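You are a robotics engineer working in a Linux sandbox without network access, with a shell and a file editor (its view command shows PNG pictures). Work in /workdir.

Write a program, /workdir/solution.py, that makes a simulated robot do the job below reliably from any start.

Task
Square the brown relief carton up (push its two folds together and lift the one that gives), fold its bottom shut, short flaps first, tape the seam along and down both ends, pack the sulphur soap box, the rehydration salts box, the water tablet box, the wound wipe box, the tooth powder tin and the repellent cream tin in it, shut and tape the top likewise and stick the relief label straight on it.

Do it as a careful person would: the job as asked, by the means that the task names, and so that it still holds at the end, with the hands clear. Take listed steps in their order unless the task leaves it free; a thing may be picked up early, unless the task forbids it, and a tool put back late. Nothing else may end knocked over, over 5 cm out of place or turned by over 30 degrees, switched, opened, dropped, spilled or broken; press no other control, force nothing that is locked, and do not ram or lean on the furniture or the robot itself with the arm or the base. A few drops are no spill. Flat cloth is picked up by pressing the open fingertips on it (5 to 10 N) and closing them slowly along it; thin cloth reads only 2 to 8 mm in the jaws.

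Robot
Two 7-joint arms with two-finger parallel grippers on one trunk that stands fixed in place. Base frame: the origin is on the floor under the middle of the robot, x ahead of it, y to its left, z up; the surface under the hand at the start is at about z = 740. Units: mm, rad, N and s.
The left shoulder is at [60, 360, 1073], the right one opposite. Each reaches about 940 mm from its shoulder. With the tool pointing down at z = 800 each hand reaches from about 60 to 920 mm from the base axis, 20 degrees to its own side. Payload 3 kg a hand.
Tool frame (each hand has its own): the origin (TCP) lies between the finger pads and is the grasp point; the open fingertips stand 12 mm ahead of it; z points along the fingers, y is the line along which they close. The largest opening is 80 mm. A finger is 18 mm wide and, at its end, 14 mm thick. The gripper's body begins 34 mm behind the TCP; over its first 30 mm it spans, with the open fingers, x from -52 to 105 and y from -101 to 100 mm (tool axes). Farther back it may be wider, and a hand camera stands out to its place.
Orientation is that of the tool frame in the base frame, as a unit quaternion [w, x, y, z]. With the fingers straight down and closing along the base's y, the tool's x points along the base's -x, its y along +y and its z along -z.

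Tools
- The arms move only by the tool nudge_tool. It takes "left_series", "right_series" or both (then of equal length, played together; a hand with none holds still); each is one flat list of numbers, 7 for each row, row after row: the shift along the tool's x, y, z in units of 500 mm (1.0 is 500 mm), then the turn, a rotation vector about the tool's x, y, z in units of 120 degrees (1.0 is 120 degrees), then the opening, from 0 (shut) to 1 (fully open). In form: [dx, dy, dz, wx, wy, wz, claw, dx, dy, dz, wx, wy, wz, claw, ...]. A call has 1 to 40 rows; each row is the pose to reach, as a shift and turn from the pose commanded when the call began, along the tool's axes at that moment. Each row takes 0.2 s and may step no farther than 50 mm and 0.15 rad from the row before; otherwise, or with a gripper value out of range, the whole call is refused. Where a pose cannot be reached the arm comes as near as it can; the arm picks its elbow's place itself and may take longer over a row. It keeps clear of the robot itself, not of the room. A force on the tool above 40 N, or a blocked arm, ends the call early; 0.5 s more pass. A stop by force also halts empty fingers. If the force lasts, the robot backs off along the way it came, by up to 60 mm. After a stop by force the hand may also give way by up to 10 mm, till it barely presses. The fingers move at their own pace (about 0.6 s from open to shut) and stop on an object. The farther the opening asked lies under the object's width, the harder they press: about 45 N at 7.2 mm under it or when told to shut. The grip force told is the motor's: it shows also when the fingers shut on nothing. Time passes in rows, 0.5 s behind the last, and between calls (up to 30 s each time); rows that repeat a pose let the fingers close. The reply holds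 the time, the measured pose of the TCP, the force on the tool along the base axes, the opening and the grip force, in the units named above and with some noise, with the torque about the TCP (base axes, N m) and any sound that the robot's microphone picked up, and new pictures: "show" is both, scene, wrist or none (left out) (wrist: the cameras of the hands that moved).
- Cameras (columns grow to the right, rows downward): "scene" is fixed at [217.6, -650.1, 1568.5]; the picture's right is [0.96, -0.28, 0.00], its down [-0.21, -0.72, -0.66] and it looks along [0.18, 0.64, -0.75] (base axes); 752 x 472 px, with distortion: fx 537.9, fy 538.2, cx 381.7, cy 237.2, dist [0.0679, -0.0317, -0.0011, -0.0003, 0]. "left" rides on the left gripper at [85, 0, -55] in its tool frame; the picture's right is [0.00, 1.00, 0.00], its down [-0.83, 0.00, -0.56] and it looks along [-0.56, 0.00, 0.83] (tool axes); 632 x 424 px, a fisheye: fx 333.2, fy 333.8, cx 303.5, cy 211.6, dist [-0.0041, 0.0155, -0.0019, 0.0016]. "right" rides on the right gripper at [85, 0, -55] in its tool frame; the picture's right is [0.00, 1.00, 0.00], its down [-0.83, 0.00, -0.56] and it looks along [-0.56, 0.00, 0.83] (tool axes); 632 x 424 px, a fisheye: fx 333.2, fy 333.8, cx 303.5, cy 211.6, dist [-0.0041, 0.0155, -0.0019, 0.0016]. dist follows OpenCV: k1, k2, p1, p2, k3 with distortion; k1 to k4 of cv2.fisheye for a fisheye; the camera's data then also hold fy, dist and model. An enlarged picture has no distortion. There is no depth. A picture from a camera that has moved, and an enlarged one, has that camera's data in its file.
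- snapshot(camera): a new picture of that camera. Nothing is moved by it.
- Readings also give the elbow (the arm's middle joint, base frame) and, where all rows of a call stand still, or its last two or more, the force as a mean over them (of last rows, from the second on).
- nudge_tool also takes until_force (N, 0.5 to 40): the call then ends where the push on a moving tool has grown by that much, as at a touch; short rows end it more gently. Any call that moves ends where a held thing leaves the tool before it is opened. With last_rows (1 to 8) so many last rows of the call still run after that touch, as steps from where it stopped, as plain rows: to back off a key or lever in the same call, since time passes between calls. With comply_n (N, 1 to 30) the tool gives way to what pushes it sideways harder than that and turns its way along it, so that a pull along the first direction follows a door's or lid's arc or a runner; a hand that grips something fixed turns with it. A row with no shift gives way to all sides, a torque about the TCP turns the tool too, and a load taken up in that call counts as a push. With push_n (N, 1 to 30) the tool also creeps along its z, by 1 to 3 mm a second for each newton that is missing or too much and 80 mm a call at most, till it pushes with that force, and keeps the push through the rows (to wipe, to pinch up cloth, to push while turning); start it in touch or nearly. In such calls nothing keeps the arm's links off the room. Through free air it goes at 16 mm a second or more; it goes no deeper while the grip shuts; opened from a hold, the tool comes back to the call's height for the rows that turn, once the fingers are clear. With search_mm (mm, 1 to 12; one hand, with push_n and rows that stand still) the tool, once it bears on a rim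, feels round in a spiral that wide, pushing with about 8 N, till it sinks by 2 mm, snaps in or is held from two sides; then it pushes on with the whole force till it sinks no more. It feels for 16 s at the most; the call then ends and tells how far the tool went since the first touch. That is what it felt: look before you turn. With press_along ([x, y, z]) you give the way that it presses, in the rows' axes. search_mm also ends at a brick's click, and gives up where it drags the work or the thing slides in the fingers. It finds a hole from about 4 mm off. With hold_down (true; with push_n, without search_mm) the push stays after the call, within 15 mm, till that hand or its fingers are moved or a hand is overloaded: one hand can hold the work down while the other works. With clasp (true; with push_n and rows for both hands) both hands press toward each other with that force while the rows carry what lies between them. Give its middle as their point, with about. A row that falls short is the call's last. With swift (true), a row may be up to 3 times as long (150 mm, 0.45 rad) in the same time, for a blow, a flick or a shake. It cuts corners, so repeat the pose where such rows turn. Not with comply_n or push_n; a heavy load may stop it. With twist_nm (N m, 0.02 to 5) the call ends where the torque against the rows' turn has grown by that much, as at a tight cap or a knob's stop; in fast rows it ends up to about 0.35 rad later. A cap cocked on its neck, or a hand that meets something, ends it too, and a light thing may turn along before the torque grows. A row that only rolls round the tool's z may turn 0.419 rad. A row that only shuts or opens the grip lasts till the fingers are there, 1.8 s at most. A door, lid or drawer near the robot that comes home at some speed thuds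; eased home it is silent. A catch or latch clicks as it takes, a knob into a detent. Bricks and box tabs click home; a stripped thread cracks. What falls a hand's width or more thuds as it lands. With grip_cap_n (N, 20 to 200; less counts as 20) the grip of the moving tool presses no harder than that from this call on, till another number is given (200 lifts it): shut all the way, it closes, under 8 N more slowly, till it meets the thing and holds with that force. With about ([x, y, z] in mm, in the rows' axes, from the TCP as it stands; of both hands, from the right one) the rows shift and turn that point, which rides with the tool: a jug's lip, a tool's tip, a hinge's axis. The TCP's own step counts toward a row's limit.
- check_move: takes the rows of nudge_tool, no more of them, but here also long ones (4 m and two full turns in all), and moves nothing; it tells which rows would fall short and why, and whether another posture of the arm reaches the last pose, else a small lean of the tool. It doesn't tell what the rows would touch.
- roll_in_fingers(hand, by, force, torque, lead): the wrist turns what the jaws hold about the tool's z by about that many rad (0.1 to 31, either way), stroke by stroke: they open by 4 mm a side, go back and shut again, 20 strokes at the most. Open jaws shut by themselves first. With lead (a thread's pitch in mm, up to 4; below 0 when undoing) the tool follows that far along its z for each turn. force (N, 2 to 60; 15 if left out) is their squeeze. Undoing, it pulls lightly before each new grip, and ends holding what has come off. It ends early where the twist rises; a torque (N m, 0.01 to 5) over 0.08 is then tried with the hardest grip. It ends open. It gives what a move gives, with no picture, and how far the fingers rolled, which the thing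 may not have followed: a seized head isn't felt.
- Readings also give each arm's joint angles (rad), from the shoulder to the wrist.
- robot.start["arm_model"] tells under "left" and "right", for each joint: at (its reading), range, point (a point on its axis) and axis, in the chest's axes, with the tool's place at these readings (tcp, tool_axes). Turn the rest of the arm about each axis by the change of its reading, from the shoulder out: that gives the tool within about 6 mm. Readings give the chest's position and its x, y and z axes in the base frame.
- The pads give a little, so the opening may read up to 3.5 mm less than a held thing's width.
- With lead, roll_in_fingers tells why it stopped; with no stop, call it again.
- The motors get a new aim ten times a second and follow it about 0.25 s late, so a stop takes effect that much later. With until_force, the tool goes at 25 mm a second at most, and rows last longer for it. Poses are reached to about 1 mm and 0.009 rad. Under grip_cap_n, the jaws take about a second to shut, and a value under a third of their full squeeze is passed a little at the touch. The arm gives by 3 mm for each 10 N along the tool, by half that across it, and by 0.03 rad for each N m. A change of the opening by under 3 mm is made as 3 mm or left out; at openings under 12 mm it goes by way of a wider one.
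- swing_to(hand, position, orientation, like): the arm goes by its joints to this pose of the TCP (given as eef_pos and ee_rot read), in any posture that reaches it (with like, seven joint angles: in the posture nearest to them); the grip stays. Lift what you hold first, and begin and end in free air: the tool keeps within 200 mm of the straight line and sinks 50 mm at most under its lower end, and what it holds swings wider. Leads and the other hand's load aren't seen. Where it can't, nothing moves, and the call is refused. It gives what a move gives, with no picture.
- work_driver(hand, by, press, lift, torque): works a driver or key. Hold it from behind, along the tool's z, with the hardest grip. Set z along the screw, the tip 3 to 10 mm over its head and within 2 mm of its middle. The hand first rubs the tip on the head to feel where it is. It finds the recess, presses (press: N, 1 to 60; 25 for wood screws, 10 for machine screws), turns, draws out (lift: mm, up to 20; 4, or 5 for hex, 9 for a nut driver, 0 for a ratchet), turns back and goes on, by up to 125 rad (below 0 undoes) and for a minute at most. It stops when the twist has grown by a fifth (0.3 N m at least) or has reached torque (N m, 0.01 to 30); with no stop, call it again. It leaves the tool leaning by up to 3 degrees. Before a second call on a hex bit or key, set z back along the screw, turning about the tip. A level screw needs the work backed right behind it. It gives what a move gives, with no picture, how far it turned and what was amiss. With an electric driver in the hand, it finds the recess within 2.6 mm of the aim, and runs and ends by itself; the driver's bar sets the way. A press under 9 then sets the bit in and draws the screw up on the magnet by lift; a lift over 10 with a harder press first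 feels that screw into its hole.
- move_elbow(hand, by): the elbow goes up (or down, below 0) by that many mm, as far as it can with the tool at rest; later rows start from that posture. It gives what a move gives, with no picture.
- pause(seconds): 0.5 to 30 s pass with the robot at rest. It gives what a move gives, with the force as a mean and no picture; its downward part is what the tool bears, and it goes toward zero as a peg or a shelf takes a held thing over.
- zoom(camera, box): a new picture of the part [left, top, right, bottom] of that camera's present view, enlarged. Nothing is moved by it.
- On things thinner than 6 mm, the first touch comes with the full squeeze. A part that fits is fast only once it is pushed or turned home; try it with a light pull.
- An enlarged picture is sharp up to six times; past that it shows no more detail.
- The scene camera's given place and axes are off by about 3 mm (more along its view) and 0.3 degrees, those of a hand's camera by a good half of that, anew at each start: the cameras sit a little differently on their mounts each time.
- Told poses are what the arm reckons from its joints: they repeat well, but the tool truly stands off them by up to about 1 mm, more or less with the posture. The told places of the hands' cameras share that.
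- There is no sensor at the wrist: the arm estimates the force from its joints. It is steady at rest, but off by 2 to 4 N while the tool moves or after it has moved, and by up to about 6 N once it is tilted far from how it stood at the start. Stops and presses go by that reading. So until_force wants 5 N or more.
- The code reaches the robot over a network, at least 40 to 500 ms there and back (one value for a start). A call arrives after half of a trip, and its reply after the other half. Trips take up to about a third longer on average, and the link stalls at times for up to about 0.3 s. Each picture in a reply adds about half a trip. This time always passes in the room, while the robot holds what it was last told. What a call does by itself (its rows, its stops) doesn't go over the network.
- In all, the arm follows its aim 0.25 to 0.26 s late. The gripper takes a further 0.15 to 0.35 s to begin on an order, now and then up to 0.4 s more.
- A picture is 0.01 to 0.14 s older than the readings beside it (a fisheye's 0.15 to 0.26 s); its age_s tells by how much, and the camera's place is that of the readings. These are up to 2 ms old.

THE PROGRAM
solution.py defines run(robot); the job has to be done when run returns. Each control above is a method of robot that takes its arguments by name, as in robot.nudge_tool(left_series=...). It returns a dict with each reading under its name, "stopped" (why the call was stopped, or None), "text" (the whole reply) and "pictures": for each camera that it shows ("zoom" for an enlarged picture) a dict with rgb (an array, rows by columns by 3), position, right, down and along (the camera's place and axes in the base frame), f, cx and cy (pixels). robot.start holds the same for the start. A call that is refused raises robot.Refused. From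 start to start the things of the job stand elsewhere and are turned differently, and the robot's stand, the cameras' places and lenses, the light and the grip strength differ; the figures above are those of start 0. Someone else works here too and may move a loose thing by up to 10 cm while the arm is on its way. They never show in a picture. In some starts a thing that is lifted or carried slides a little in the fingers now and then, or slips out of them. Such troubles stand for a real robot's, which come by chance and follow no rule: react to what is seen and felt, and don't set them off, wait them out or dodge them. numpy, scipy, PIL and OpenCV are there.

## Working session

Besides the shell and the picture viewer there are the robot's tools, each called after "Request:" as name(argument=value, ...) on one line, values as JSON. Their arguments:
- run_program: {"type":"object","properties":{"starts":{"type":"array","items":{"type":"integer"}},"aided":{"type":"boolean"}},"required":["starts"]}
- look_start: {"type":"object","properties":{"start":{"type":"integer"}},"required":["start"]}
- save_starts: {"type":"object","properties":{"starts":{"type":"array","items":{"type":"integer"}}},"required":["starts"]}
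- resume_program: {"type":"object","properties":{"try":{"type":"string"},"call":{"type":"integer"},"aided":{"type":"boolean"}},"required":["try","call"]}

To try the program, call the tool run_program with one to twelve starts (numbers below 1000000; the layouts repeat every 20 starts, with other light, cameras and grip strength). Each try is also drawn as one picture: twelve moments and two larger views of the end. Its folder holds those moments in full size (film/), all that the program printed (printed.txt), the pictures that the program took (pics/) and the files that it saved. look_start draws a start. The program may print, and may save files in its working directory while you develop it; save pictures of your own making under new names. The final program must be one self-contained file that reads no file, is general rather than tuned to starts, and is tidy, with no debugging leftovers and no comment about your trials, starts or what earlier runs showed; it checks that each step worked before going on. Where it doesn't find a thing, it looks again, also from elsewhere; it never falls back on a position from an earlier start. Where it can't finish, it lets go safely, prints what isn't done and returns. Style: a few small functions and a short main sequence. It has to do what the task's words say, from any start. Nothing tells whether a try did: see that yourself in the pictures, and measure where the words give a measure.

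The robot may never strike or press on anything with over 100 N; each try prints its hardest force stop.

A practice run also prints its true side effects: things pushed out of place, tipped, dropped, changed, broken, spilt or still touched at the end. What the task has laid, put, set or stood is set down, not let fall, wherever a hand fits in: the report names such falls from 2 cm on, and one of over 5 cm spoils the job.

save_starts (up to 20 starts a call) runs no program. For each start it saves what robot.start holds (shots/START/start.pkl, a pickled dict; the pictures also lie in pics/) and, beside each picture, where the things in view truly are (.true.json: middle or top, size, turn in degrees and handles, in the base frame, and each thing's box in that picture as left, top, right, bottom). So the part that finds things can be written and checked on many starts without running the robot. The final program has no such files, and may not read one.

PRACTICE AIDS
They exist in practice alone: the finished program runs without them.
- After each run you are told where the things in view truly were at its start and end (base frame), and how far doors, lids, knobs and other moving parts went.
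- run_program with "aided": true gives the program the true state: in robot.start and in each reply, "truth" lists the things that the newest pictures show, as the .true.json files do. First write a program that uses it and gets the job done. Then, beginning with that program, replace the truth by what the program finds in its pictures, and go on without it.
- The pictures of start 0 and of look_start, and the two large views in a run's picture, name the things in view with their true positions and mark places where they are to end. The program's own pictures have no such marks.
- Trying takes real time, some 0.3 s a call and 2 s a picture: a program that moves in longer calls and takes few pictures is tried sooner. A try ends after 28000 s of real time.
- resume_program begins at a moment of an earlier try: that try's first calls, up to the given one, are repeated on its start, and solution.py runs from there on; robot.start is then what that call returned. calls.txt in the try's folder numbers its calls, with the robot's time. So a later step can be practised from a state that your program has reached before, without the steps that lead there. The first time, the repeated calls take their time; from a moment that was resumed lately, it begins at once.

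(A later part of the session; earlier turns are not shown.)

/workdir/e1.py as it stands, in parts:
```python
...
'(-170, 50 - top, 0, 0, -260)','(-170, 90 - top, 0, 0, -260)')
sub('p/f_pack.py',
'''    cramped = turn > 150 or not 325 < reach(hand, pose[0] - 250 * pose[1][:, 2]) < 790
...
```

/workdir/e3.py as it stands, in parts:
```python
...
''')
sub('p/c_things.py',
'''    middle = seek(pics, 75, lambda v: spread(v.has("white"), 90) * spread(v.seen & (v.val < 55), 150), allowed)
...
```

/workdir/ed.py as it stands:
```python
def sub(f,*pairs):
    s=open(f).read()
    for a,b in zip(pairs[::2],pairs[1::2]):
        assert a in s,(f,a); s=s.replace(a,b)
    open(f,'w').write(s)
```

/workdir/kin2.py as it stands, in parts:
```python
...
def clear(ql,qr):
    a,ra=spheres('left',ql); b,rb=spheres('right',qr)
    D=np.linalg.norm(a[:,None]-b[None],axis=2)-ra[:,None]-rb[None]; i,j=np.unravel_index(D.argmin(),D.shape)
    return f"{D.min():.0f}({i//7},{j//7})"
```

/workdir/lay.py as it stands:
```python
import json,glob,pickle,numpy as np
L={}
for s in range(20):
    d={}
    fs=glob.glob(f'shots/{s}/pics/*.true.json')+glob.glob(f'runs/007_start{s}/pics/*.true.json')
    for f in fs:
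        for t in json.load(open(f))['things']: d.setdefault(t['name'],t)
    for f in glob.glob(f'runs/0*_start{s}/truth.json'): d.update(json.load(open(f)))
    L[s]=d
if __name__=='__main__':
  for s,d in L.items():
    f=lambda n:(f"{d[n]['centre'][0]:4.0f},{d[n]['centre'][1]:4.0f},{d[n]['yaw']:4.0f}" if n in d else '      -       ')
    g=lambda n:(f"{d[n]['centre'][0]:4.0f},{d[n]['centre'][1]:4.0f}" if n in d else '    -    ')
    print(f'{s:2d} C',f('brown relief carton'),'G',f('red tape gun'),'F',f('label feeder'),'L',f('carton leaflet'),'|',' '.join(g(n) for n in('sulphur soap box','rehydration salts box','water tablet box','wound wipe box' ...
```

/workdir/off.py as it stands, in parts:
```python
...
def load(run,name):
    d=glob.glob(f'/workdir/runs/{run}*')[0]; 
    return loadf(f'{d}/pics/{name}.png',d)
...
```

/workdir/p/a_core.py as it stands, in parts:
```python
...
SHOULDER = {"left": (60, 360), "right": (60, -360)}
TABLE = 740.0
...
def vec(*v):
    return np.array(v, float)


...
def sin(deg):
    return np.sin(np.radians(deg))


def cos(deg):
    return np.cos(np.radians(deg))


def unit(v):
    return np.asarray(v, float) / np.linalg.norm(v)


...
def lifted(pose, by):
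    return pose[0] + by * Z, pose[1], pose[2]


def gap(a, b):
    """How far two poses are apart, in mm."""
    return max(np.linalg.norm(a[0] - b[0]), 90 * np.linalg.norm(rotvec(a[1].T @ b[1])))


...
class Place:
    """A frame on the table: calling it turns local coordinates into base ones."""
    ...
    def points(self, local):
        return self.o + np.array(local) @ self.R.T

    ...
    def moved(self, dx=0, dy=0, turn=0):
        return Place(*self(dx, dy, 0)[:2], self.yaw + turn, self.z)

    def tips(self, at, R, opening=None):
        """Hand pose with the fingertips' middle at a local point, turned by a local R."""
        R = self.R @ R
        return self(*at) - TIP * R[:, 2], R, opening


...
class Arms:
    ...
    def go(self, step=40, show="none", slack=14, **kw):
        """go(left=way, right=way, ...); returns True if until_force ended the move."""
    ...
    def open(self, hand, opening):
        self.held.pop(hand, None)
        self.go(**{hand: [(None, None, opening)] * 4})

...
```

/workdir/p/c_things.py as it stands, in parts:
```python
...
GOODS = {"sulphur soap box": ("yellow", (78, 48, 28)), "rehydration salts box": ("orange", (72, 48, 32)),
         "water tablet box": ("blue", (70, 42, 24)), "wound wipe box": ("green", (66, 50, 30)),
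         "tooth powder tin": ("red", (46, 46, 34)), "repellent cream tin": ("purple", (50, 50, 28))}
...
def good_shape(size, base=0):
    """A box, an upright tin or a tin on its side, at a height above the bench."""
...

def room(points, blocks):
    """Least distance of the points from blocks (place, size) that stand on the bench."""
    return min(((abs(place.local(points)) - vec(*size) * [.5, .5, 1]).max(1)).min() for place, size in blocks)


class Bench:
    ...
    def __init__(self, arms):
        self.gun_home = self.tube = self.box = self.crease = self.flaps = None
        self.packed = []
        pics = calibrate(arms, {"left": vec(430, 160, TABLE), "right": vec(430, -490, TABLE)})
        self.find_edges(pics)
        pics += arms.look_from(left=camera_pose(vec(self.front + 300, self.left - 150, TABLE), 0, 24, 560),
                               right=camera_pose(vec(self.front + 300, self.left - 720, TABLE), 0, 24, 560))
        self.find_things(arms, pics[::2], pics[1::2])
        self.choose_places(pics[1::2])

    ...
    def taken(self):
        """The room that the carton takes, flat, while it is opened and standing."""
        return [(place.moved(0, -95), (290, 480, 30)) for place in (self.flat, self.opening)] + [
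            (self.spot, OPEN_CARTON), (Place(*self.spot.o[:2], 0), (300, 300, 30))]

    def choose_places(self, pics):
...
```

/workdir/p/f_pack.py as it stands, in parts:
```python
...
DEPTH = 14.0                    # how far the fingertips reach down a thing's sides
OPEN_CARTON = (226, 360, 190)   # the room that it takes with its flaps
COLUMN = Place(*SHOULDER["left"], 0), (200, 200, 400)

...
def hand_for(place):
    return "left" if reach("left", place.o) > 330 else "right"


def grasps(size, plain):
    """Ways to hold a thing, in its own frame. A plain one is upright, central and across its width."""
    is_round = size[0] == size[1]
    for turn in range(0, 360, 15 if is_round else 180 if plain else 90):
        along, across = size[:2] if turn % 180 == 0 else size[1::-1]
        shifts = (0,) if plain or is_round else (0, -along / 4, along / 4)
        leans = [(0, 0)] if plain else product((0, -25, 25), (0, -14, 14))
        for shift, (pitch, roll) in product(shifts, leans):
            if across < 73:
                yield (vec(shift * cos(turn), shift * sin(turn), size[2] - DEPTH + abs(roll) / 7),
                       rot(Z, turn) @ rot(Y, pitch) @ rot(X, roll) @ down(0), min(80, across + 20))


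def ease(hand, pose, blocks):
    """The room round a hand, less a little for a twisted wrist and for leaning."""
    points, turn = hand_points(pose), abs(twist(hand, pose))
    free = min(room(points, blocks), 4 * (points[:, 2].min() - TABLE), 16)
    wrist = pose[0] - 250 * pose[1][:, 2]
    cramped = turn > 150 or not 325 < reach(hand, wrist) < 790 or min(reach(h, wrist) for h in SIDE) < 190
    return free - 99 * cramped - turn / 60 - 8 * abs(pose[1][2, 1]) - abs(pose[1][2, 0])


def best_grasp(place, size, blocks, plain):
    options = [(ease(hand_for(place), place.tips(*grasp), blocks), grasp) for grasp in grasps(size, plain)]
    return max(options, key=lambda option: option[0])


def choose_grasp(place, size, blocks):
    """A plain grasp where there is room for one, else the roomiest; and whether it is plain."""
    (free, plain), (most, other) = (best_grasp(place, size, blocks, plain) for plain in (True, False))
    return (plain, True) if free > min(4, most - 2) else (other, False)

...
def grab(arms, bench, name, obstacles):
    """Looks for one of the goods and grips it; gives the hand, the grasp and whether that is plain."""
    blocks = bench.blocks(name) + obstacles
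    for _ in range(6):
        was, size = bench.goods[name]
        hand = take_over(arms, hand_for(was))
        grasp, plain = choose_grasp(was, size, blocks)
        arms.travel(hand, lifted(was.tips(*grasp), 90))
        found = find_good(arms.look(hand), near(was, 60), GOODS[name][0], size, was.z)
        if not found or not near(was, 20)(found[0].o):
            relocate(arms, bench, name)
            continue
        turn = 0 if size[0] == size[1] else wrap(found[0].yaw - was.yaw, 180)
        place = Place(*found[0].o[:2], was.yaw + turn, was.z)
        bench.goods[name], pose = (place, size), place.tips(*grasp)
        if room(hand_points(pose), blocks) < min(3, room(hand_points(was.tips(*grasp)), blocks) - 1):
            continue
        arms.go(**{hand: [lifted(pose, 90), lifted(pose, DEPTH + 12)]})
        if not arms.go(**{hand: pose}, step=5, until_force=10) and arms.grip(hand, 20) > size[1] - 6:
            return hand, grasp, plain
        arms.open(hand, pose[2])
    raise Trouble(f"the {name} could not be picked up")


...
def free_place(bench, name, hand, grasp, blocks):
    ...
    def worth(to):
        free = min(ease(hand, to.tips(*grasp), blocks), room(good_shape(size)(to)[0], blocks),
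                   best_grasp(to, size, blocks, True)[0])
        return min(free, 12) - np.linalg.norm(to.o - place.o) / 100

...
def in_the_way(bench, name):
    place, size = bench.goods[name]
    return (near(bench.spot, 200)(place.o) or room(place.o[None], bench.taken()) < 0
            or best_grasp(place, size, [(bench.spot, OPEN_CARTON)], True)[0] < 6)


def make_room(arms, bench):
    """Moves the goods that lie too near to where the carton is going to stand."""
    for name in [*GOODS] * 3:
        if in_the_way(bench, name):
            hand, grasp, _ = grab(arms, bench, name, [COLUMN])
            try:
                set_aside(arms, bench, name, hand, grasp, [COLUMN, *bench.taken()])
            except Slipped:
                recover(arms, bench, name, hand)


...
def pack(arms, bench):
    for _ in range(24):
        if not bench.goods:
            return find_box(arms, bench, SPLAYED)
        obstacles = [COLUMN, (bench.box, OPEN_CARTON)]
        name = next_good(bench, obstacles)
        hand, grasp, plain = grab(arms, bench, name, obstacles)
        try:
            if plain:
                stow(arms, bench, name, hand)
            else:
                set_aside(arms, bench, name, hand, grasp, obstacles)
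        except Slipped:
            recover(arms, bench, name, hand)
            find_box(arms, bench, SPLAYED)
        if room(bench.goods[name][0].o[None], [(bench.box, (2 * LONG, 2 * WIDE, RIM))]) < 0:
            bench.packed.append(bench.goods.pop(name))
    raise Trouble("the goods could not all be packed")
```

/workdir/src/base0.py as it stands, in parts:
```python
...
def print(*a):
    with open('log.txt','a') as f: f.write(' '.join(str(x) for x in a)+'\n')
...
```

```bash
cd /workdir; cat p/e_tape.py p/z_dev.py; cat mk.sh res.sh H.sh G.sh src/full.py ed.py
```

```text
# ---------------------------------------------------------------- taping

ROLLER = vec(139, -52, 30)                  # in the gun's frame: nose, roll side, up
GUN_GRIP = vec(-45, -19.5, 30), rot(Y, -18) @ down(0)
SET_DOWN = (28, 0, 0), (72, 3, 42), (54, 20, -92), (50, 3, -40)     # height, pitch and roll, by quarter turns


def gun_grip(gun, up=0, opening=None):
    return gun(*GUN_GRIP[0]) + up * Z, gun.R @ GUN_GRIP[1], opening


def take_gun(arms, bench):
    """Grips the gun by its handle; the place where it first lay is its home."""
    for _ in range(4):
        gun = locate_gun(arms, bench)
        arms.travel("right", gun_grip(gun, 70, 60))
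        seen = find_gun(arms.look("right"), near(gun, 150))
        if not seen or not alike(seen, gun, 9, 4):
            continue
        arms.go(right=gun_grip(gun, 45))
        if not arms.go(right=gun_grip(gun), step=5, until_force=12) and 19 < arms.grip("right") < 27:
            bench.gun_home = bench.gun_home or gun
            return
        arms.open("right", 60)
    raise Trouble("the tape gun could not be picked up")


def handle_grip(gun, fallen):
    """Pose of the hand that has gripped the gun's handle from above as it had fallen."""
    R = rot(X, -90 * round(fallen.roll / 90)) @ rot(Y, np.clip(-fallen.pitch, -20, 20)) @ down(0)
    return gun(*vec(-108, -27.5, 0) - 3 * R[:, 2]), gun.R @ R, None


def drag_gun(arms, gun, to, blocks):
    """Slides a gun that leaves the hand no room toward a place, with the fingertips on its roll."""
    top = disc(gun, 52, (-25, 28))[:, 2].max() - TABLE
    pose = max((Place(*gun.o[:2], yaw).tips((0, 0, top + 8), down(0), 30) for yaw in range(0, 360, 15)),
               key=lambda pose: ease("right", pose, blocks))
    arms.travel("right", lifted(pose, 30))
    arms.go(right=pose, step=8)
    arms.press("right", 8)
    by = 150 * vec(*unit(to.o[:2] - gun.o[:2]), 0)
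    arms.press("right", 8, [arms.shifted("right", by)], step=8)
    return Place(*(gun.o + by)[:2], 0)


def turn_gun(arms, gun, pose, to):
    """Picks the gun up and sets it down leaning, so that it settles a quarter turn nearer to lying flat."""
    arms.travel("right", lifted(pose, 70))
    arms.go(right=pose, step=5, until_force=10)
    if arms.grip("right") > 18:
        quarters = round(gun.roll / 90) % 4
        arms.go(right=arms.shifted("right", 50 * Z), step=10)
        arms.travel("right", handle_grip(Place(*to.o[:2], to.yaw, 140, 0, 90 * quarters), gun))
        pose = handle_grip(Place(*to.o[:2], to.yaw, *SET_DOWN[quarters]), gun)
        arms.go(right=lifted(pose, 40), step=15)
        arms.go(right=pose, step=3, until_force=7)
    arms.open("right", 60)
    arms.go(right=arms.shifted("right", -60 * arms.aim["right"][1][:, 2]), step=10)
    return Place(*arms.aim["right"][0][:2], 0)


def tend_gun(arms, bench, gun):
    """Brings a fallen gun a step nearer to lying flat and free; gives where it has gone, or None if it needs no more."""
    clear = Place(570, bench.right + 220, -45)
    blocks = [(Place(bench.back + dx, bench.label.o[1] - 340, 0), (200, 520, h)) for dx, h in ((40, 80), (70, 270))]
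    blocks += [(bench.box, (2 * LONG, 2 * WIDE, bench.crease))] if bench.box else []
    at, R, _ = pose = handle_grip(gun, gun)
    turn = twist("right", pose)
    pose = at, rot(Z, np.clip(turn, -150, 150) - turn) @ R, 75
    if room(hand_points(pose), blocks) < 5 or not 300 < reach("right", at) < 780:
        return drag_gun(arms, gun, clear, blocks)
    if gun.R[2, 2] < 0.95 or gun.z > 48 or abs(turn) > 100:
        return turn_gun(arms, gun, pose, clear)


def recover_gun(arms, bench):
    """Finds a gun that has fallen and brings it to lie flat where it can be gripped."""
    take_over(arms, "right")
    seam = [block(bench.box, (-LONG - 9, LONG + 9), (-40, 40), (0, bench.crease + 6))] if bench.box else []
    places = [bench.gun, Place(570, bench.right + 220, 0), bench.spot]
    for _ in range(14):
        pics = list(survey(arms, "right", places[0]))
        gun = find_fallen(pics, lambda p: bench.holds(p) & near(places[0], 380)(p), seam)
        if not gun or not near(places[0], 120)(gun.o):
            places = [Place(*gun.o[:2], 0), *places] if gun else places[1:] + places[:1]
            continue
        try:
            places.insert(0, tend_gun(arms, bench, gun))
        except Trouble as trouble:
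            RETRY(trouble)
            withdraw(arms)
        if not places[0]:
            return Place(*gun(-34, -8, 0)[:2], wrap(gun.yaw))
    raise Trouble("the tape gun fell and could not be laid flat again")


def locate_gun(arms, bench):
    try:
        bench.gun = search(arms, "right", bench.gun, find_gun)
    except Trouble:
        bench.gun = recover_gun(arms, bench)
    return bench.gun


def lay_gun(arms, bench, to, height):
    """The last part goes by touch, as the gun may have slid in the fingers."""
    arms.go(right=[gun_grip(to, height), gun_grip(to, 45)], step=30)
    arms.go(right=gun_grip(to, 1), step=5, until_force=8)
    arms.open("right", 60)
    bench.gun = to


def use_gun(arms, bench, to, work=None):
    """Takes the gun up, works with it and lays it down at a place, unless it slips out on the way."""
    take_gun(arms, bench)
    try:
        arms.go(right=gun_grip(bench.gun, 45), step=10)
        if work:
            work()
        lay_gun(arms, bench, to, 120 if work else 45)
    except Slipped:
        arms.open("right", 60)
        bench.gun = Place(*arms.aim["right"][0][:2], 0)
        bench.gun = recover_gun(arms, bench)
    except Trouble as trouble:
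        print("The work with the tape gun was broken off:", trouble)
        RETRY(trouble)
        arms.go(left=arms.raised("left", 350), slack=ANY)
        arms.go(right=arms.shifted("right", vec(-20, -20, 90)), step=20, slack=ANY)
        lay_gun(arms, bench, to, 200)
    arms.go(right=arms.raised("right", 180))


def move_gun(arms, bench, to):
    for _ in range(5):
        if alike(locate_gun(arms, bench), to, 25, 12):
            return
        use_gun(arms, bench, to)
    raise Trouble("the tape gun could not be put in its place")


def roller_at(box, out, x, z, tilt, wind=0, y=0):
    """Hand pose that puts the roller over the seam; the handle leans by tilt toward -x.

    The handle gives in the fingers: the wrist is wound on to press the roller against an end wall,
    and the gun then stands farther out."""
    nose, side = vec(sin(tilt), 0, -cos(tilt)), vec(cos(tilt), 0, sin(tilt))
    R = box.R @ np.column_stack([nose, side, np.cross(nose, side)])
    return box(x, y, z) + R @ (GUN_GRIP[0] - ROLLER - out * X), R @ GUN_GRIP[1] @ rot(Z, wind), None


def hold(arms, box, at, R, opening):
    """The left fingertips come down on the carton's top and stay pressing."""
    arms.go(left=box.tips(at + Z * 5, R, opening), step=15)
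    arms.hold_down("left", 14)


def flatten(arms, box, top):
    """The right hand pushes both long flaps down; the left one takes over, leaning clear of the tape's way."""
    R, S = rot(Y, 20) @ down(180), rot(Z, -52) @ rot(Y, -30) @ down(0)
    arms.swing("left", box.tips((-64, 170, top + 100), S), [.5, .1, .5, 2.3, -.7, .5, 1.3])
    arms.go(right=[box.tips((80, -60, top + 170), R, 80), box.tips((80, 0, top + 90), R)],
            left=box.tips((-64, 160, top + 60), S, 70))
    arms.go(right=box.tips((80, 0, top + 3), R), step=12)
    arms.go(left=[box.tips((-64, 90, top + 30), S), box.tips((-64, 0, top + 25), S)])
    hold(arms, box, vec(-64, 0, top + 2), S, 70)
    arms.go(right=[box.tips((90, 0, top + 50), R), box.tips((90, -120, top + 150), R)])


def stroke(arms, box, top):
    """Rolls the tape up the far end, along the seam and down the near end, and cuts it."""
    def move(*way, step=6):
        arms.go(right=[roller_at(box, out, x, top + z, *rest) for x, z, *rest in way], step=step)

    def roll(*xs):
        arms.press("right", 8, [roller_at(box, out, x, top + 11, 3) for x in xs], step=8)
        REP(arms,box)
        check(arms.width("right") < arms.held["right"] + 2, "the roller caught on the carton")
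        return (arms.aim["right"][0] - roller_at(box, 0, xs[-1], top + 11, 3)[0])[2]

    out, wind = 0, 260 / arms.now["right_grip_force"]
    arms.go(right=arms.raised("right", 260))
    arms.swing("right", roller_at(box, 0, -30, top + 70, 0, y=-190), [-.8, .7, .6, 1.3, .6, 2.1, 1])
    move((100, 50, 0, 0, -60), (138, 30, 0), (138, -48, 0), step=30)
    move((126, -48, 0), *[(126, z, 0, wind) for z in (-48, -48, -10, -10)])
    REP(arms,box)
    out = 0.35 * wind
    move((124, -10, 0), (124, 2, 0), (119, 12, 0), (110, 17, 0), (99, 16, 2), (95, 13, 3))
    REP(arms,box)
    out = roll(*[95] * 6, 50)
    arms.go(left=[arms.shifted("left", 30 * Z), arms.shifted("left", box.R @ vec(35, 170, 100))])
    out = roll(-60)
    R = rot(X, -20) @ down(-90)
    arms.go(left=[box.tips((85, 150, top + 70), R, 30), box.tips((80, 30, top + 40), R)])
    hold(arms, box, vec(80, 30, top + 3), R, 30)
    out = roll(-104)
    short('  z',round(out,1),round(wind,1),arms.now["right_grip_force"])
    move(*[(-104, 15, tilt) for tilt in range(2, 63, 5)], step=20)
    move((-113, 15, 62), (-125, 13, 62), (-133, 3, 62), (-133, -11, 62), (-124, -11, 62))
    REP(arms,box)
    move(*[(-124, z, 62, -wind) for z in (-11, -11, -46, -46)])
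    REP(arms,box)
    for tilt in (58, 52, 47, 43, 40, 37, 34, 31, 27):
        askew = 2.6 * (arms.width("right") - arms.held["right"])
        move(*[(-117, -40, tilt, -askew)] * 2, step=12)
        REP(arms,box)
        if tilt < 45 and arms.last_heard("snap"):
            break
    move((-145, -40, 42), (-155, 30, 20), step=15)
    arms.go(left=[box.tips((80, 40, top + 50), R), box.tips((60, 200, top + 120), R)])
    move((-150, 30, 10, 0, -190), (-170, 90 - top, 0, 0, -260), step=40)


def tape_seen(pics, box, top):
    """The share of the far end, the seam and the near end on which the tape's redder colour shows."""
    def taped(pic, points):
        hue, saturation, _ = sample(pic, box.points([points + y * Y for y in (-48, -45, -42, -9, -6, -3, 6, 9, 12, 45, 48, 51)]))
        red = (saturation * (1 - wrap(hue) / 60)).reshape(4, 3, -1).mean(1)
        return np.minimum(red[1], red[2]) > (red[0] + red[3]) / 2 + 0.04

    tail = [vec(0, 0, top - z) for z in range(10, 40, 3)]
    seam = np.array([(x, 0, top) for x in range(-100, 101, 5)])
    return (taped(pics[0], tail + LONG * X).mean(), (taped(pics[0], seam) | taped(pics[1], seam)).mean(),
            taped(pics[1], tail - LONG * X).mean())


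def tape_shut(arms, bench):
    """Tapes the seam on top and lays the gun down, after the second seam where it lay at first."""
    top, gun_to = bench.crease + 3, bench.park if bench.crease == UPTURNED else bench.gun_home
    flatten(arms, bench.box, top)
    pics = [arms.look_from(right=pose)[0]
            for pose in (camera_pose(bench.box(0, 0, top), 130, 0, 340), view_pose(bench.box, "right"))]
    find_box(arms, bench, (90, 90, 90, 90), pics=pics)
    box = bench.box
    use_gun(arms, bench, gun_to, lambda: stroke(arms, box.moved(0, 5), top))
    pics = look_round(arms, {h: camera_pose(box(s * 90, 0, top - 33), box.yaw - 50 - s * 88, 42, 400) for h, s in HANDS})
    find_box(arms, bench, (80, 90, 80, 90), pics=pics)
    check(min(tape_seen(pics, bench.box, top)) > 0.8, "the tape does not lie as it should")


def park_gun(arms, bench):
    move_gun(arms, bench, bench.park)


def return_gun(arms, bench):
    move_gun(arms, bench, bench.gun_home)
# ======== dev harness
import json, builtins, pickle
def log(*a):
    with open('log.txt','a') as f: f.write(' '.join(str(x) for x in a)+'\n')
def short(*a):
    log(*a)
    with open('short.txt','a') as f: f.write(' '.join(str(x) for x in a)+'\n')
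SPY=[]; ARMS=[]
class Spy:
    def __init__(s,r): s.r=r; s.start=r.start; s.Refused=r.Refused; s.n=N0; s.truth={}; s.new={}; s.take(r.start); SPY.append(s)
    def take(s,o):
        s.new={t['name']:t for t in o.get('truth',[]) or []}
        for k in('carton leaflet','label feeder'):
            if k in s.new and k in s.truth:
                d=np.subtract(s.new[k]['centre']+[s.new[k]['yaw']],s.truth[k]['centre']+[s.truth[k]['yaw']])
                if abs(d).max()>1: short('MOVED',s.n,k,d)
        s.truth.update(s.new)
    def __getattr__(s,k):
        def f(**kw):
            try: o=getattr(s.r,k)(**kw)
            except s.r.Refused as e:
                short('REFUSED',s.n+1,k,kw.get('hand'),str(e)[:200]); raise
            s.n+=1
            if o.get('pictures'): s.take(o)
            hs=[h for h in('left','right') if h+'_series' in kw or kw.get('hand')==h]
            if k in('nudge_tool','swing_to','move_elbow'):
                (short if o['stopped'] and 'as was asked' not in o['stopped'] else log)(f"{s.n}[{o['time']:.0f}]{'S' if k=='swing_to' else ''}"+''.join(f" {h[0]}{np.round(o[h+'_eef_pos']).astype(int).tolist()} F{np.round(o[h+'_force']).astype(int).tolist()}"+(f" w{o[h+'_grip_width']}" if o[h+'_grip_force']>2 else '')+(f" q{np.round(o[h+'_joint angles'],1).tolist()}" if not QUIET else '') for h in hs).replace(', ',','),(o['stopped'] or '')[8:130])
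            ex=[l for l in o['text'].split('\n') if not l.startswith(('left_','right_','time','chest','left joints','right joints','stops so far','stopped in'))]
            if ex and k not in('zoom','snapshot'): short(f'   {s.n} TEXT',str(ex)[:200])
            return o
        return f
def P(p): return f"({p.o[0]:.0f},{p.o[1]:.0f},{p.yaw:.1f})" if p else 'None'
def dump(b):
    short('edges',*np.round([b.front,b.right,b.left,b.back]),'open',P(b.opening),'park',P(b.park),'spot',P(b.spot),'worth %.0f'%b.worth(b.spot))
    json.dump(SPY[0].truth,open('truth.json','w')); pickle.dump(({**ARMS[0].squint,'gain':ARMS[0].gain},{k:(v.o[0],v.o[1],v.yaw) for k,v in vars(b).items() if isinstance(v,Place)},{k:(v.o[0],v.o[1],v.yaw) for k,(v,_) in b.goods.items()},[b.front,b.right,b.left,b.back]),open('bench.pkl','wb'))
def tr(new,*more):
    out=[]
    for n,t in new.items():
        if n=='brown relief carton' and 'carton' in more: out.append(f"C{t['centre']} y{t['yaw']} t{t['tilt']}")
        elif n.endswith('inside') and 'carton' in more: out.append(f"I{t['top']}")
        elif 'now' in t and 'carton' in more:
            if abs(t['now'])>1.5: out.append(f"{''.join(w[0] if w!='back' else 'k' for w in n[20:].split())} {t['now']:.0f}")
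        elif 'now' not in t and 'carton' not in n and any(m in n for m in more): out.append(f"{t.get('centre')} y{t.get('yaw')} t{t.get('tilt')}")
    return ' '.join(sorted(out)).replace('.0','').replace(', ',',')
def T(a,*more):
    a.robot.snapshot(camera='scene'); short('   T',tr(SPY[0].new,*more))
_fit=fit
def fit(pics,colour,shape,guesses,steps,glossy=False):
    r=_fit(pics,colour,shape,guesses,steps,glossy)
    key={'card':'carton','white':'relief label','yellow':'soap','blue':'water','orange':'salts','green':'wipe','purple':'repellent','red':'tooth' if glossy else 'gun'}[colour]
    short(f'  fit@{SPY[0].n}',key,P(r[0]),np.round(r[1]).astype(int).tolist() or '','%.2f'%r[2],*([int(r[3])] if len(steps)==4 and glossy else []),'|',tr(SPY[0].new,key))
    views,scores,solids=DBG.pop(); ims=[]
    for v in views:
        im=np.uint8(np.clip(cv2.cvtColor(cv2.merge([v.hue,v.sat,v.val]),cv2.COLOR_HSV2BGR),0,255))
        cv2.drawContours(im,cv2.findContours(v.cover(solids),cv2.RETR_LIST,cv2.CHAIN_APPROX_NONE)[0],-1,(255,0,255),1); ims.append(im)
    cv2.imwrite(f'fit_{SPY[0].n:03d}_{key.split()[-1]}.jpg',np.hstack(ims))
    return r
_ff=find_fallen
def find_fallen(pics,allowed,seam):
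    g=_ff(pics,allowed,seam); views,best,area=DBG.pop()
    short(f'  fallen@{SPY[0].n}',np.round(best).astype(int).tolist(),int(area),'|',tr(SPY[0].new,'gun')); G=Place(*best); ims=[]
    for v in views:
        im=np.uint8(np.clip(1.3*cv2.cvtColor(cv2.merge([v.hue,v.sat,v.val]),cv2.COLOR_HSV2BGR),0,255))
        for m in gun_parts(G,v): cv2.drawContours(im,cv2.findContours(np.uint8(m),cv2.RETR_LIST,cv2.CHAIN_APPROX_NONE)[0],-1,(255,0,255),1)
        ims.append(im)
    cv2.imwrite(f'fallen_{SPY[0].n:03d}.jpg',np.hstack(ims)); return g
def traced(name):
    f=globals()[name]
    def g(*a,**k):
        short(f'> {name} @{SPY[0].n}',*[x for x in a if isinstance(x,str)]); return f(*a,**k)
    globals()[name]=g
for _n in 'take_gun recover_gun drag_gun turn_gun stroke grab set_aside stow relocate take_label lay_label'.split():
    if _n in globals(): traced(_n)
def INHAND(a,n):
    a.go(show="wrist",right=STILL); p=a.picture("right"); pickle.dump((a.now['pictures']['right'],a.pose('right'),a.squint['right'],a.gain['right'],SPY[0].new.get('red tape gun')),open(f'in_{SPY[0].n:03d}{n}.pkl','wb'))
def REP(a,box): log('     rep',(a.force('right')@box.R).round(1),a.width('right'),a.now['right_grip_force'])
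def peek(a,cam,box):
    return a.robot.zoom(camera=cam,box=box)['pictures']['zoom']
def RETRY(e):
    import traceback; short('RETRY',SPY[0].n,e,[f.name+':%d'%f.lineno for f in traceback.extract_tb(e.__traceback__) if f.name not in('g','run','main','go','both','check','attempt')])
def steps(a,b,first=0,last=99):
    for name,f in STEPS[first:last]:
        short(f'>> {name} @{SPY[0].n}'); attempt(a,b,f)
    log('DONE')
def run(robot):
    a=Arms(Spy(robot)); ARMS.append(a)
    for h,_ in HANDS:
        a.aim[h]=(*a.pose(h),0 if a.now[h+'_grip_force']>5 else min(80,a.width(h)))
    try: main(a)
    except Trouble as e:
        import traceback; short('TROUBLE',SPY[0].n,e,[f.name+':%d'%f.lineno for f in traceback.extract_tb(e.__traceback__) if f.name not in('g','run','main','go','both')]); robot.snapshot(camera='scene')
    except Exception as e:
        import traceback; short(traceback.format_exc()[-500:]); robot.snapshot(camera='scene')

def restore(a,run):
    sq,pl,goods,e=pickle.load(open(run,'rb')) if isinstance(run,str) else pickle.loads(run)
    a.gain=sq.pop('gain',a.gain); a.squint=sq; b=Bench.__new__(Bench)
    for k,v in pl.items(): setattr(b,k,Place(*v))
    b.gun_home=b.gun; b.tube=b.box=b.crease=b.flaps=None; b.packed=[]; b.goods={k:(Place(*v),GOODS[k][1]) for k,v in goods.items()}; b.front,b.right,b.left,b.back=e
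    b.feeder=[(b.label.moved(28), (120, 118, 76)), (b.label, (110, 91, 76))]
    return b
def CK(a,**ways):
    rows=a.rows({h:w if isinstance(w,list) else [w] for h,w in ways.items()},40)[:40]
    o=a.robot.r.check_move(**{h+'_series':a.series(h,rows) for h in ways})
    return f'{len(rows)} rows: '+' '.join(o['text'].split('\n'))[:170]
def J(a): short('  J',*[np.round(a.now[h+'_joint angles'],2).tolist() for h,_ in HANDS],a.now['left_elbow'],a.now['right_elbow'])
def tails(pics,box,top):
    ims=[]
    for pic,s in zip(pics,(1,-1)):
        pts=box.points(np.array([[(s*LONG,y,top-z) for y in np.arange(-80,80,.5)] for z in np.arange(-10,100,.5)]))
        im=np.uint8(np.clip(1.6*cv2.cvtColor(cv2.merge(sample(pic,pts)),cv2.COLOR_HSV2BGR),0,255))
        for z in (0,50): im[2*z+20,:30]=255
        ims.append(im)
    for pic in pics:
        pts=box.points(np.array([[(x,y,top) for x in np.arange(-120,120,.75)] for y in np.arange(-82.5,82.5,.75)]))
        ims.append(np.uint8(np.clip(1.3*cv2.cvtColor(cv2.merge(sample(pic,pts)),cv2.COLOR_HSV2BGR),0,255)))
    def red(im): h,s,v=cv2.split(cv2.cvtColor(np.float32(im),cv2.COLOR_BGR2HSV)); return s*(1-wrap(h)/60)
    out=[]
    for im in ims[:2]:
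        r=red(im); c=r[:,135:185].mean(1)-r[:,np.r_[60:90,230:260]].mean(1); d=c[60:210]; g=d[:-6]-d[6:]; out.append(round((g.argmax()+63)/2-13))
    for im,sl in ((ims[2],slice(220,290)),(ims[3],slice(30,100))):
        r=red(im)[:,sl].mean(1); k=np.convolve(r,np.ones(64),'same'); out.append(round((k[60:160].argmax().item()+60)*.75-82.5-.4,1))
    short('  tails,centre',out)
    cv2.imwrite(f'tape_{SPY[0].n:03d}.jpg',np.hstack(ims))
_ts=tape_seen
def tape_seen(pics,box,top):
    tails(pics,box,top); r=_ts(pics,box,top); short('  tape',np.round(r,2)); return r
def ZS(a,p,name,half=60):
    pic=a.robot.r.snapshot(camera='scene')['pictures']['scene']
    c=np.array([pic['right'],pic['down'],pic['along']])@(p-pic['position']); u,v=c[:2]/c[2]*pic['f']+[pic['cx'],pic['cy']]
    z=a.robot.r.zoom(camera='scene',box=[int(u-half),int(max(0,v-half*.75)),int(u+half),int(max(0,v-half*.75)+half*1.5)])['pictures']['zoom']; a.robot.n+=2
    cv2.imwrite(f'z_{name}.jpg',z['rgb'][...,::-1])
def LW(a,*tag):
    a.robot.snapshot(camera='scene'); t=SPY[0].new; w=[v['now'] for n,v in t.items() if n.endswith(('left wall','right wall'))]+[180-v['now'] for n,v in t.items() if n.endswith('back wall')]
    c=t.get('brown relief carton',{})
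    short(*tag,'F',a.force('left').round()[1:],a.force('right').round()[1:],'z',round(a.pose('left')[0][2]-740,1),round(a.pose('right')[0][2]-740,1),'wall',w[:1],'tilt',c.get('tilt'),c.get('centre'))
#!/bin/bash
# mk.sh N0 : dev build
cd /workdir; (cat p/[a-y]_*.py; echo; echo "N0=${1:-0}; QUIET=${2:-0}"; cat p/z_dev.py src/e.py) > solution.py; python3 -m py_compile solution.py
#!/bin/bash
# res.sh RUN N0 [QUIET] : dev build with the bench of RUN; src/e.py uses B(a)
cd /workdir; (cat p/[a-y]_*.py; echo; echo "N0=${2:-0}; QUIET=${3:-0}"; python3 -c "
import glob;print('BENCHPK=',repr(open(glob.glob('/workdir/runs/$1*/bench.pkl')[0],'rb').read()))"; echo "def B(a): return restore(a,BENCHPK)"; cat p/z_dev.py src/e.py) > solution.py; python3 -m py_compile solution.py
#!/bin/bash
# H.sh RUN : what went amiss in each start
for d in /workdir/runs/$1_*; do echo "## $(basename $d) done=$(grep -c DONE $d/log.txt) $(grep -h 'tails' $d/short.txt | cut -c15- | tr '\n' ' ')"; grep -E "MOVED|TROUBLE|RETRY|REFUSED|left the|thud|limit|out of reach|leant|Error|Traceback" $d/short.txt | sed -E 's/ q\[[^]]*\]//g; s/out of reach, approached as far as the arm can//; s/; the commanded.*one//' | tail -n ${2:-8} | cut -c1-190; done
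#!/bin/bash
# G.sh RUN [pattern] [tail]: key lines of each start
n=${1:-$(ls /workdir/runs | tail -1 | cut -c1-3)}
for d in /workdir/runs/${n}_*; do echo "## $(basename $d) $(grep -c DONE $d/log.txt)"; grep -E "${2:-TROUBLE|RETRY|left the|fallen|tails|  z |crack|thud|stopped|Error|limit|out of reach}" $d/short.txt | tail -n ${3:-14} | cut -c1-230; done
def main(a):
    b=Bench(a); dump(b); steps(a,b)
def sub(f,*pairs):
    s=open(f).read()
    for a,b in zip(pairs[::2],pairs[1::2]):
        assert a in s,(f,a); s=s.replace(a,b)
    open(f,'w').write(s)
```

```bash
cd /workdir; ls runs | tail -30; cat t_spot.py; cat kin.py | head -60; grep -n "blocked" runs/134_start26*/log.txt | head
```

```text
125_start18
125_start19
126_start0
126_start1
126_start12
126_start2
126_start4
126_start9
127_start4
128_start2
129_start2
130_start20
130_start23
130_start25
130_start26
130_start27
130_start28
130_start30
130_start34
131_start26
132_start26
133_start26
134_start22
134_start24
134_start25
134_start26
134_start28
134_start31
134_start36
134_start39
from off import *
from lay import L
FR={220:(0,1,3,7,8,11,12,17),270:(10,),320:(4,6,9,13,14,15),370:(2,5,16),420:(18,19)}
BK={}
for f in sorted(glob.glob('runs/1*/short.txt')):
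    for l in open(f):
        if l.startswith('edges'): BK[int(f.split('start')[1].split('/')[0])%20]=(float(l.split()[4]),l.split('spot')[1].strip(),float(l.split()[2]))
for s in range(20):
    b=Bench.__new__(Bench); T=L[s]; b.front=[f for f in FR if s in FR[f]][0]; b.back=BK.get(s,(b.front+450,))[0]
    t=T['relief label']; b.label=Place(*t['centre'][:2],t['yaw']+90)
    b.feeder=[(b.label.moved(28), (120, 118, 76)), (b.label, (110, 91, 76))]
    b.goods={n:(Place(*T[n]['centre'][:2],T[n]['yaw']),GOODS[n][1]) for n in GOODS if n in T}
    box=max([Place(b.front + dx, b.label.o[1] - dy, SEAM) for dx in range(110, 290, 10) for dy in range(150, 340, 10)],key=b.worth)
    feeder = np.vstack([block(p, (-l / 2, l / 2), (-w / 2, w / 2), (0,)) for p, (l, w, _) in b.feeder]); tail=box(-380,0,0)
    m=(770 - reach("left", box.o), reach("right", box.o) - 380, 705 - reach("right", box(106, -207, 0)), reach("right", tail) - 100, reach("right", tail-vec(53,53,0))-95, room(feeder, [(box, (250, 390, 99)), (box.moved(190), (140, 110, 99))]), b.back - 195 - box.o[0], box.o[0] - b.front - 120)
    print(f'{s:2d} f{b.front} lab{t["centre"][:2]}',box.o[:2].astype(int).tolist(),np.round(m).astype(int).tolist(),BK.get(s))
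import numpy as np, pickle
from scipy.spatial.transform import Rotation as Rot
from devlib import *
S=pickle.load(open('/workdir/shots/3/start.pkl','rb')); M=S['arm_model']; CH=A(S['chest position'])
def rod(a,t):
    K=A([[0,-a[2],a[1]],[a[2],0,-a[0]],[-a[1],a[0],0]]); return np.eye(3)+np.sin(t)*K+(1-np.cos(t))*K@K
def fk(h,q):
    m=M[h]; R=np.eye(3); t=np.zeros(3); P=[];Ax=[]
    for i in range(7):
        a=unit(m['axis'][i]); p=A(m['point'][i]); P.append(R@p+t+CH); Ax.append(R@a)
        Q=rod(a,q[i]-m['at'][i]); t=t+R@(p-Q@p); R=R@Q
    return R@A(m['tcp'])+t+CH,R@A(m['tool_axes']).T,A(P),A(Ax)
def ik(h,q,p,R,q0=None,n=30,k=.1):
    q=A(q,float); lo,hi=A(M[h]['range']).T
    for _ in range(n):
        c,Rc,P,Ax=fk(h,q); e=np.r_[(p-c)/300,Rot.from_matrix(R@Rc.T).as_rotvec()]
        J=np.vstack([np.cross(Ax,c-P).T/300,Ax.T]); Ji=J.T@np.linalg.inv(J@J.T+1e-3*np.eye(6))
        d=Ji@e
        if q0 is not None: d+=(np.eye(7)-np.linalg.pinv(J)@J)@(A(q0)-q)*k
        q=np.clip(q+np.clip(d,-.3,.3),lo,hi)
    c,Rc,P,Ax=fk(h,q)
    return q,np.linalg.norm(p-c),Rot.from_matrix(R@Rc.T).magnitude(),P
def path(h,q,W,q0=None,show=True):
    p,R=fk(h,q)[:2]; lo,hi=A(M[h]['range']).T
    for p1,R1 in W:
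        p1=A(p1,float); rv=Rot.from_matrix(R.T@R1).as_rotvec(); m=int(max(1,np.linalg.norm(p1-p)/40,np.linalg.norm(rv)/.15))
        for j in range(1,m+1): q,e,er,P=ik(h,q,p+(p1-p)*j/m,R@Rot.from_rotvec(rv*j/m).as_matrix(),q0,n=4 if j<m else 12)
        p,R=p1,R1
        if show: print(h[0],p1.round(),'q',q.round(2),'marg',np.minimum(q-lo,hi-q).min().round(2),'err',round(e),round(er,2),'elb',P[3].round(),'wr',P[4].round())
    return q
382:285[718] l[672,-95,819] F[-2,0,-1] q[0.9,1.2,-0.4,0.9,-0.1,1.2,-0.7] in row 3 (left hand): the arm was blocked (forearm on something outside); the commanded pose is now the measured one
384:RETRY 285 stopped in row 3 (left hand): the arm was blocked (forearm on something outside); the commanded pose is now the measured one ['pack:1381', 'grab:1288', 'touched:213']
409:306[755] l[673,-96,820] F[-1,0,-1] q[0.9,1.2,-0.4,0.9,-0.1,1.2,-0.8] in row 3 (left hand): the arm was blocked (forearm on something outside); the commanded pose is now the measured one
411:RETRY 306 stopped in row 3 (left hand): the arm was blocked (forearm on something outside); the commanded pose is now the measured one ['pack:1381', 'grab:1288', 'touched:213']
436:327[792] l[672,-97,820] F[-2,0,-2] q[1.0,1.2,-0.4,0.9,-0.1,1.2,-0.8] in row 3 (left hand): the arm was blocked (forearm on something outside); the commanded pose is now the measured one
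438:RETRY 327 stopped in row 3 (left hand): the arm was blocked (forearm on something outside); the commanded pose is now the measured one ['pack:1381', 'grab:1288', 'touched:213']
463:348[829] l[672,-97,819] F[-2,1,-1] q[0.9,1.2,-0.4,0.9,-0.1,1.2,-0.8] in row 3 (left hand): the arm was blocked (forearm on something outside); the commanded pose is now the measured one
465:RETRY 348 stopped in row 3 (left hand): the arm was blocked (forearm on something outside); the commanded pose is now the measured one ['pack:1381', 'grab:1288', 'touched:213']
490:369[867] l[672,-95,818] F[-1,-1,-1] q[0.9,1.2,-0.4,1.0,-0.1,1.2,-0.8] in row 3 (left hand): the arm was blocked (forearm on something outside); the commanded pose is now the measured one
492:TROUBLE 369 stopped in row 3 (left hand): the arm was blocked (forearm on something outside); the commanded pose is now the measured one ['steps:1603', 'attempt:1506', 'pack:1381', 'grab:1288', 'touched:213', 'check:32']
```

```bash
cd /workdir; cp -r p p_bak8; cat off.py | head -30; cat > t_ring.py <<'E'
from off import *
import glob,pickle
def ring(hand,pose,rad=120):
    p,R,_=pose
    c=p-147*R[:,2]-88*vec(*unit(p[:2]-SHOULDER[hand]),0)
    return c+np.array([rad*R@vec(cos(t),sin(t),0) for t in range(0,360,20)])
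seen=set()
for f in sorted(glob.glob('runs/1[23]*/bench.pkl'))[::-1]:
    s=int(f.split('start')[1].split('/')[0])%20
    if s in seen: continue
    seen.add(s)
    sq,pl,goods,e=pickle.load(open(f,'rb'))
    box=Place(*pl['spot']); lab=Place(*pl['label'])
    feeder=[(lab.moved(28), (120, 118, 76)), (lab, (110, 91, 76))]
    G={k:(Place(*v),GOODS[k][1]) for k,v in goods.items()}
    out=[]
    for n,(pl_,size) in G.items():
        bl=feeder+[g for k,g in G.items() if k!=n]+[COLUMN,(box,OPEN_CARTON)]
        e_,g=best_grasp(pl_,size,bl,True)
        out.append((round(e_),round(room(ring('left',pl_.tips(*g)),[(box,(226,360,145)),(box,(226,200,190))])),round(room(ring('left',pl_.tips(*g)),[COLUMN]))))
    print(s,out)
E
python3 t_ring.py
```

```text
"""offline: the program's code plus loaders for a run's pictures"""
import glob,json,pickle,time,sys
exec(''.join(open(f).read() for f in sorted(glob.glob('/workdir/p/[a-y]_*.py'))))
def short(*a): print(*a)
from PIL import Image
def load(run,name):
    d=glob.glob(f'/workdir/runs/{run}*')[0]; 
    return loadf(f'{d}/pics/{name}.png',d)
def loadf(f,d):
    pic=json.load(open(f[:-4]+'.json')); pic['rgb']=np.array(Image.open(f).convert('RGB')); h=f[:-4].split('_')[-1]
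    sq=pickle.load(open(d+'/bench.pkl','rb'))[0]
    axes=np.array([pic["right"], pic["down"], pic["along"]]); pic['position']=np.array(pic['position'])
    return dict(pic, axes=Rotation.from_rotvec(sq[h]).as_matrix().T @ axes, opening=80,rgb=cv2.GaussianBlur(np.float32(pic["rgb"] * sq['gain'][h]), (0, 0), 0.7))
def overlay(views,solids,k=1.4):
    ims=[]
    for v in views:
        im=np.uint8(np.clip(k*cv2.cvtColor(cv2.merge([v.hue,v.sat,v.val]),cv2.COLOR_HSV2BGR),0,255))
        for s in solids: cv2.drawContours(im,cv2.findContours(v.cover([s]),cv2.RETR_LIST,cv2.CHAIN_APPROX_NONE)[0],-1,(255,0,255),1)
        ims.append(im)
    return np.hstack(ims)
CASES=[('106_start7',(175,179,183),(700,-220)),('106_start7',(304,308,312),(640,-350)),('100_start5',(86,90,95),(560,-600)),('100_start7',(172,176,180),(330,-790)),('100_start10',(391,396,400),(700,-290))]
import os
def last3(run,n):
    d=glob.glob(f'/workdir/runs/{run}*')[0]; return sorted(glob.glob(d+'/pics/*_right.png'))
19 [(-23, 28, 179), (-28, -4, 262), (16, 92, 312), (15, 30, 250), (16, 72, 128), (15, 117, 440)]
16 [(15, 36, 179), (16, 242, 75), (15, 193, 51), (15, 175, 229), (3, 116, 350), (16, 169, 365)]
11 [(15, 127, 44), (16, 203, 14), (-15, 312, -92), (-14, 56, 84), (16, 154, 253), (16, 163, 131)]
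8 [(6, 59, 137), (-10, 105, 85), (16, 222, -9), (15, 126, 244), (16, 181, 62), (15, 132, 144)]
6 [(15, 102, 79), (15, 58, 156), (16, 196, 36), (-14, 30, 189), (16, 170, 353), (5, 92, 279)]
5 [(10, 76, 88), (-3, 64, 212), (15, 197, 89), (16, 134, 222), (2, 34, 210), (16, 150, 350)]
4 [(16, 95, 146), (15, 195, 20), (15, 161, 175), (16, 43, 109), (7, 123, 308), (15, 168, 394)]
2 [(16, 136, 100), (-35, 32, 144), (-7, 59, 221), (-85, 30, 170), (1, 52, 306), (16, 131, 363)]
14 [(15, 282, 62), (15, 170, 135), (8, 195, 52), (-5, 76, 156), (15, 170, 288), (16, 121, 245)]
10 [(-31, 39, 110), (16, 137, 205), (16, 212, 10), (16, 137, 101), (16, 71, 91), (16, 116, 311)]
7 [(16, 233, 63), (16, 185, 24), (15, 193, -32), (-14, 72, 76), (15, 269, -28), (15, 115, 282)]
3 [(15, 177, -15), (15, 225, 58), (15, 268, -67), (-15, 158, 38), (12, 130, 177), (15, 124, 263)]
0 [(15, 156, -24), (-13, 169, 74), (-18, 63, 83), (15, 231, -45), (16, 212, 123), (16, 132, 223)]
9 [(16, 202, 97), (-13, 94, 170), (15, 127, 77), (-49, 30, 132), (16, 137, 200), (16, 122, 298)]
12 [(-17, 137, 144), (7, 221, -7), (11, 298, -58), (15, 142, 43), (16, 119, 285), (15, 195, 61)]
1 [(11, 230, -15), (16, 211, 87), (4, 221, 10), (8, 123, 65), (16, 305, -3), (16, 158, 279)]
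18 [(15, 88, 134), (15, 128, 389), (15, 180, 143), (-5, 30, 249), (16, 85, 247), (-1, 100, 429)]
17 [(-7, 279, -47), (15, 163, 138), (16, 146, 43), (4, 159, 58), (16, 228, -10), (6, 90, 190)]
15 [(-64, 28, 183), (15, 173, 407), (16, 97, 157), (-37, 26, 187), (16, 169, 126), (16, 139, 241)]
13 [(11, 92, 78), (15, 185, 357), (3, 157, 45), (-15, 30, 182), (16, 178, 168), (13, 103, 161)]
```

```bash
cd /workdir; python3 - <<'E'
from ed import sub
sub('p/f_pack.py',
'OPEN_CARTON = (226, 360, 190)   # the room that it takes with its flaps\n','',
'product((0, -25, 25), (0, -14, 14))','product((0, -12, 12, -25, 25), (0, -14, 14))',
'''    free = min(room(points, blocks), 4 * (points[:, 2].min() - TABLE), 16)
''','''    free = min(room(points, blocks + [COLUMN]), room(wrist_points(hand, pose), blocks), 4 * (points[:, 2].min() - TABLE), 16)
''',
'''def best_grasp(place, size, blocks, plain):
    options = [(ease(hand_for(place), place.tips(*grasp), blocks), grasp) for grasp in grasps(size, plain)]
    return max(options, key=lambda option: option[0])


def choose_grasp(place, size, blocks):
    """A plain grasp where there is room for one, else the roomiest; and whether it is plain."""
    (free, plain), (most, other) = (best_grasp(place, size, blocks, plain) for plain in (True, False))
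''','''def best_grasp(place, size, blocks, plain, failed=()):
    """The ease of the best grasp, and that grasp; poses like those that have failed come last."""
    def worth(pose):
        return ease(hand_for(place), pose, blocks) - 15 * sum(gap(pose, other) < 30 for other in failed)

    return max(((worth(place.tips(*grasp)), grasp) for grasp in grasps(size, plain)), key=lambda option: option[0])


def choose_grasp(place, size, blocks, failed):
    """A plain grasp where there is room for one, else the roomiest; and whether it is plain."""
    (free, plain), (most, other) = (best_grasp(place, size, blocks, plain, failed) for plain in (True, False))
''',
'choose_grasp(was, size, blocks)','choose_grasp(was, size, blocks, bench.failed)',
'''        arms.go(**{hand: [lifted(pose, 90), lifted(pose, DEPTH + 12)]})
''','''        bench.failed.append(pose)
        arms.go(**{hand: [lifted(pose, 90), lifted(pose, DEPTH + 12)]})
''',
'''            return hand, grasp, plain
''','''            bench.failed.clear()
            return hand, grasp, plain
''',
'[(bench.spot, OPEN_CARTON)]','open_carton(bench.spot)',
'grab(arms, bench, name, [COLUMN])','grab(arms, bench, name, [])',
'[COLUMN, *bench.taken()]','bench.taken()',
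'[COLUMN, (bench.box, OPEN_CARTON)]','open_carton(bench.box)',
'room(good_shape(size)(to)[0], blocks),','room(good_shape(size)(to)[0], blocks + [COLUMN]),',
)
sub('p/c_things.py',
'''def room(points, blocks):''','''def wrist_points(hand, pose):
    """Points round the wrist, which stands out toward the shoulder."""
    p, R, _ = pose
    ring = np.array([(120 * cos(t), 120 * sin(t), -147) for t in range(0, 360, 20)])
    return p - 88 * vec(*unit(p[:2] - SHOULDER[hand]), 0) + ring @ R.T


def open_carton(place):
    """The blocks that the carton takes with its flaps."""
    return [(place, (226, 360, 145)), (place, (226, 200, 190))]


def room(points, blocks):''',
'''[
            (self.spot, OPEN_CARTON), (Place(*self.spot.o[:2], 0), (300, 300, 30))]''','''[
            *open_carton(self.spot), (Place(*self.spot.o[:2], 0), (300, 300, 30))]''',
'self.packed = []','self.packed, self.failed = [], []',
)
sub('p/z_dev.py','b.packed=[];','b.packed=[]; b.failed=[];')
E
grep -n "COLUMN\|OPEN_CARTON" p/*.py
```

```text
p/f_pack.py:4:COLUMN = Place(*SHOULDER["left"], 0), (200, 200, 400)
p/f_pack.py:31:    free = min(room(points, blocks + [COLUMN]), room(wrist_points(hand, pose), blocks), 4 * (points[:, 2].min() - TABLE), 16)
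p/f_pack.py:108:        free = min(ease(hand, to.tips(*grasp), blocks), room(good_shape(size)(to)[0], blocks + [COLUMN]),
```

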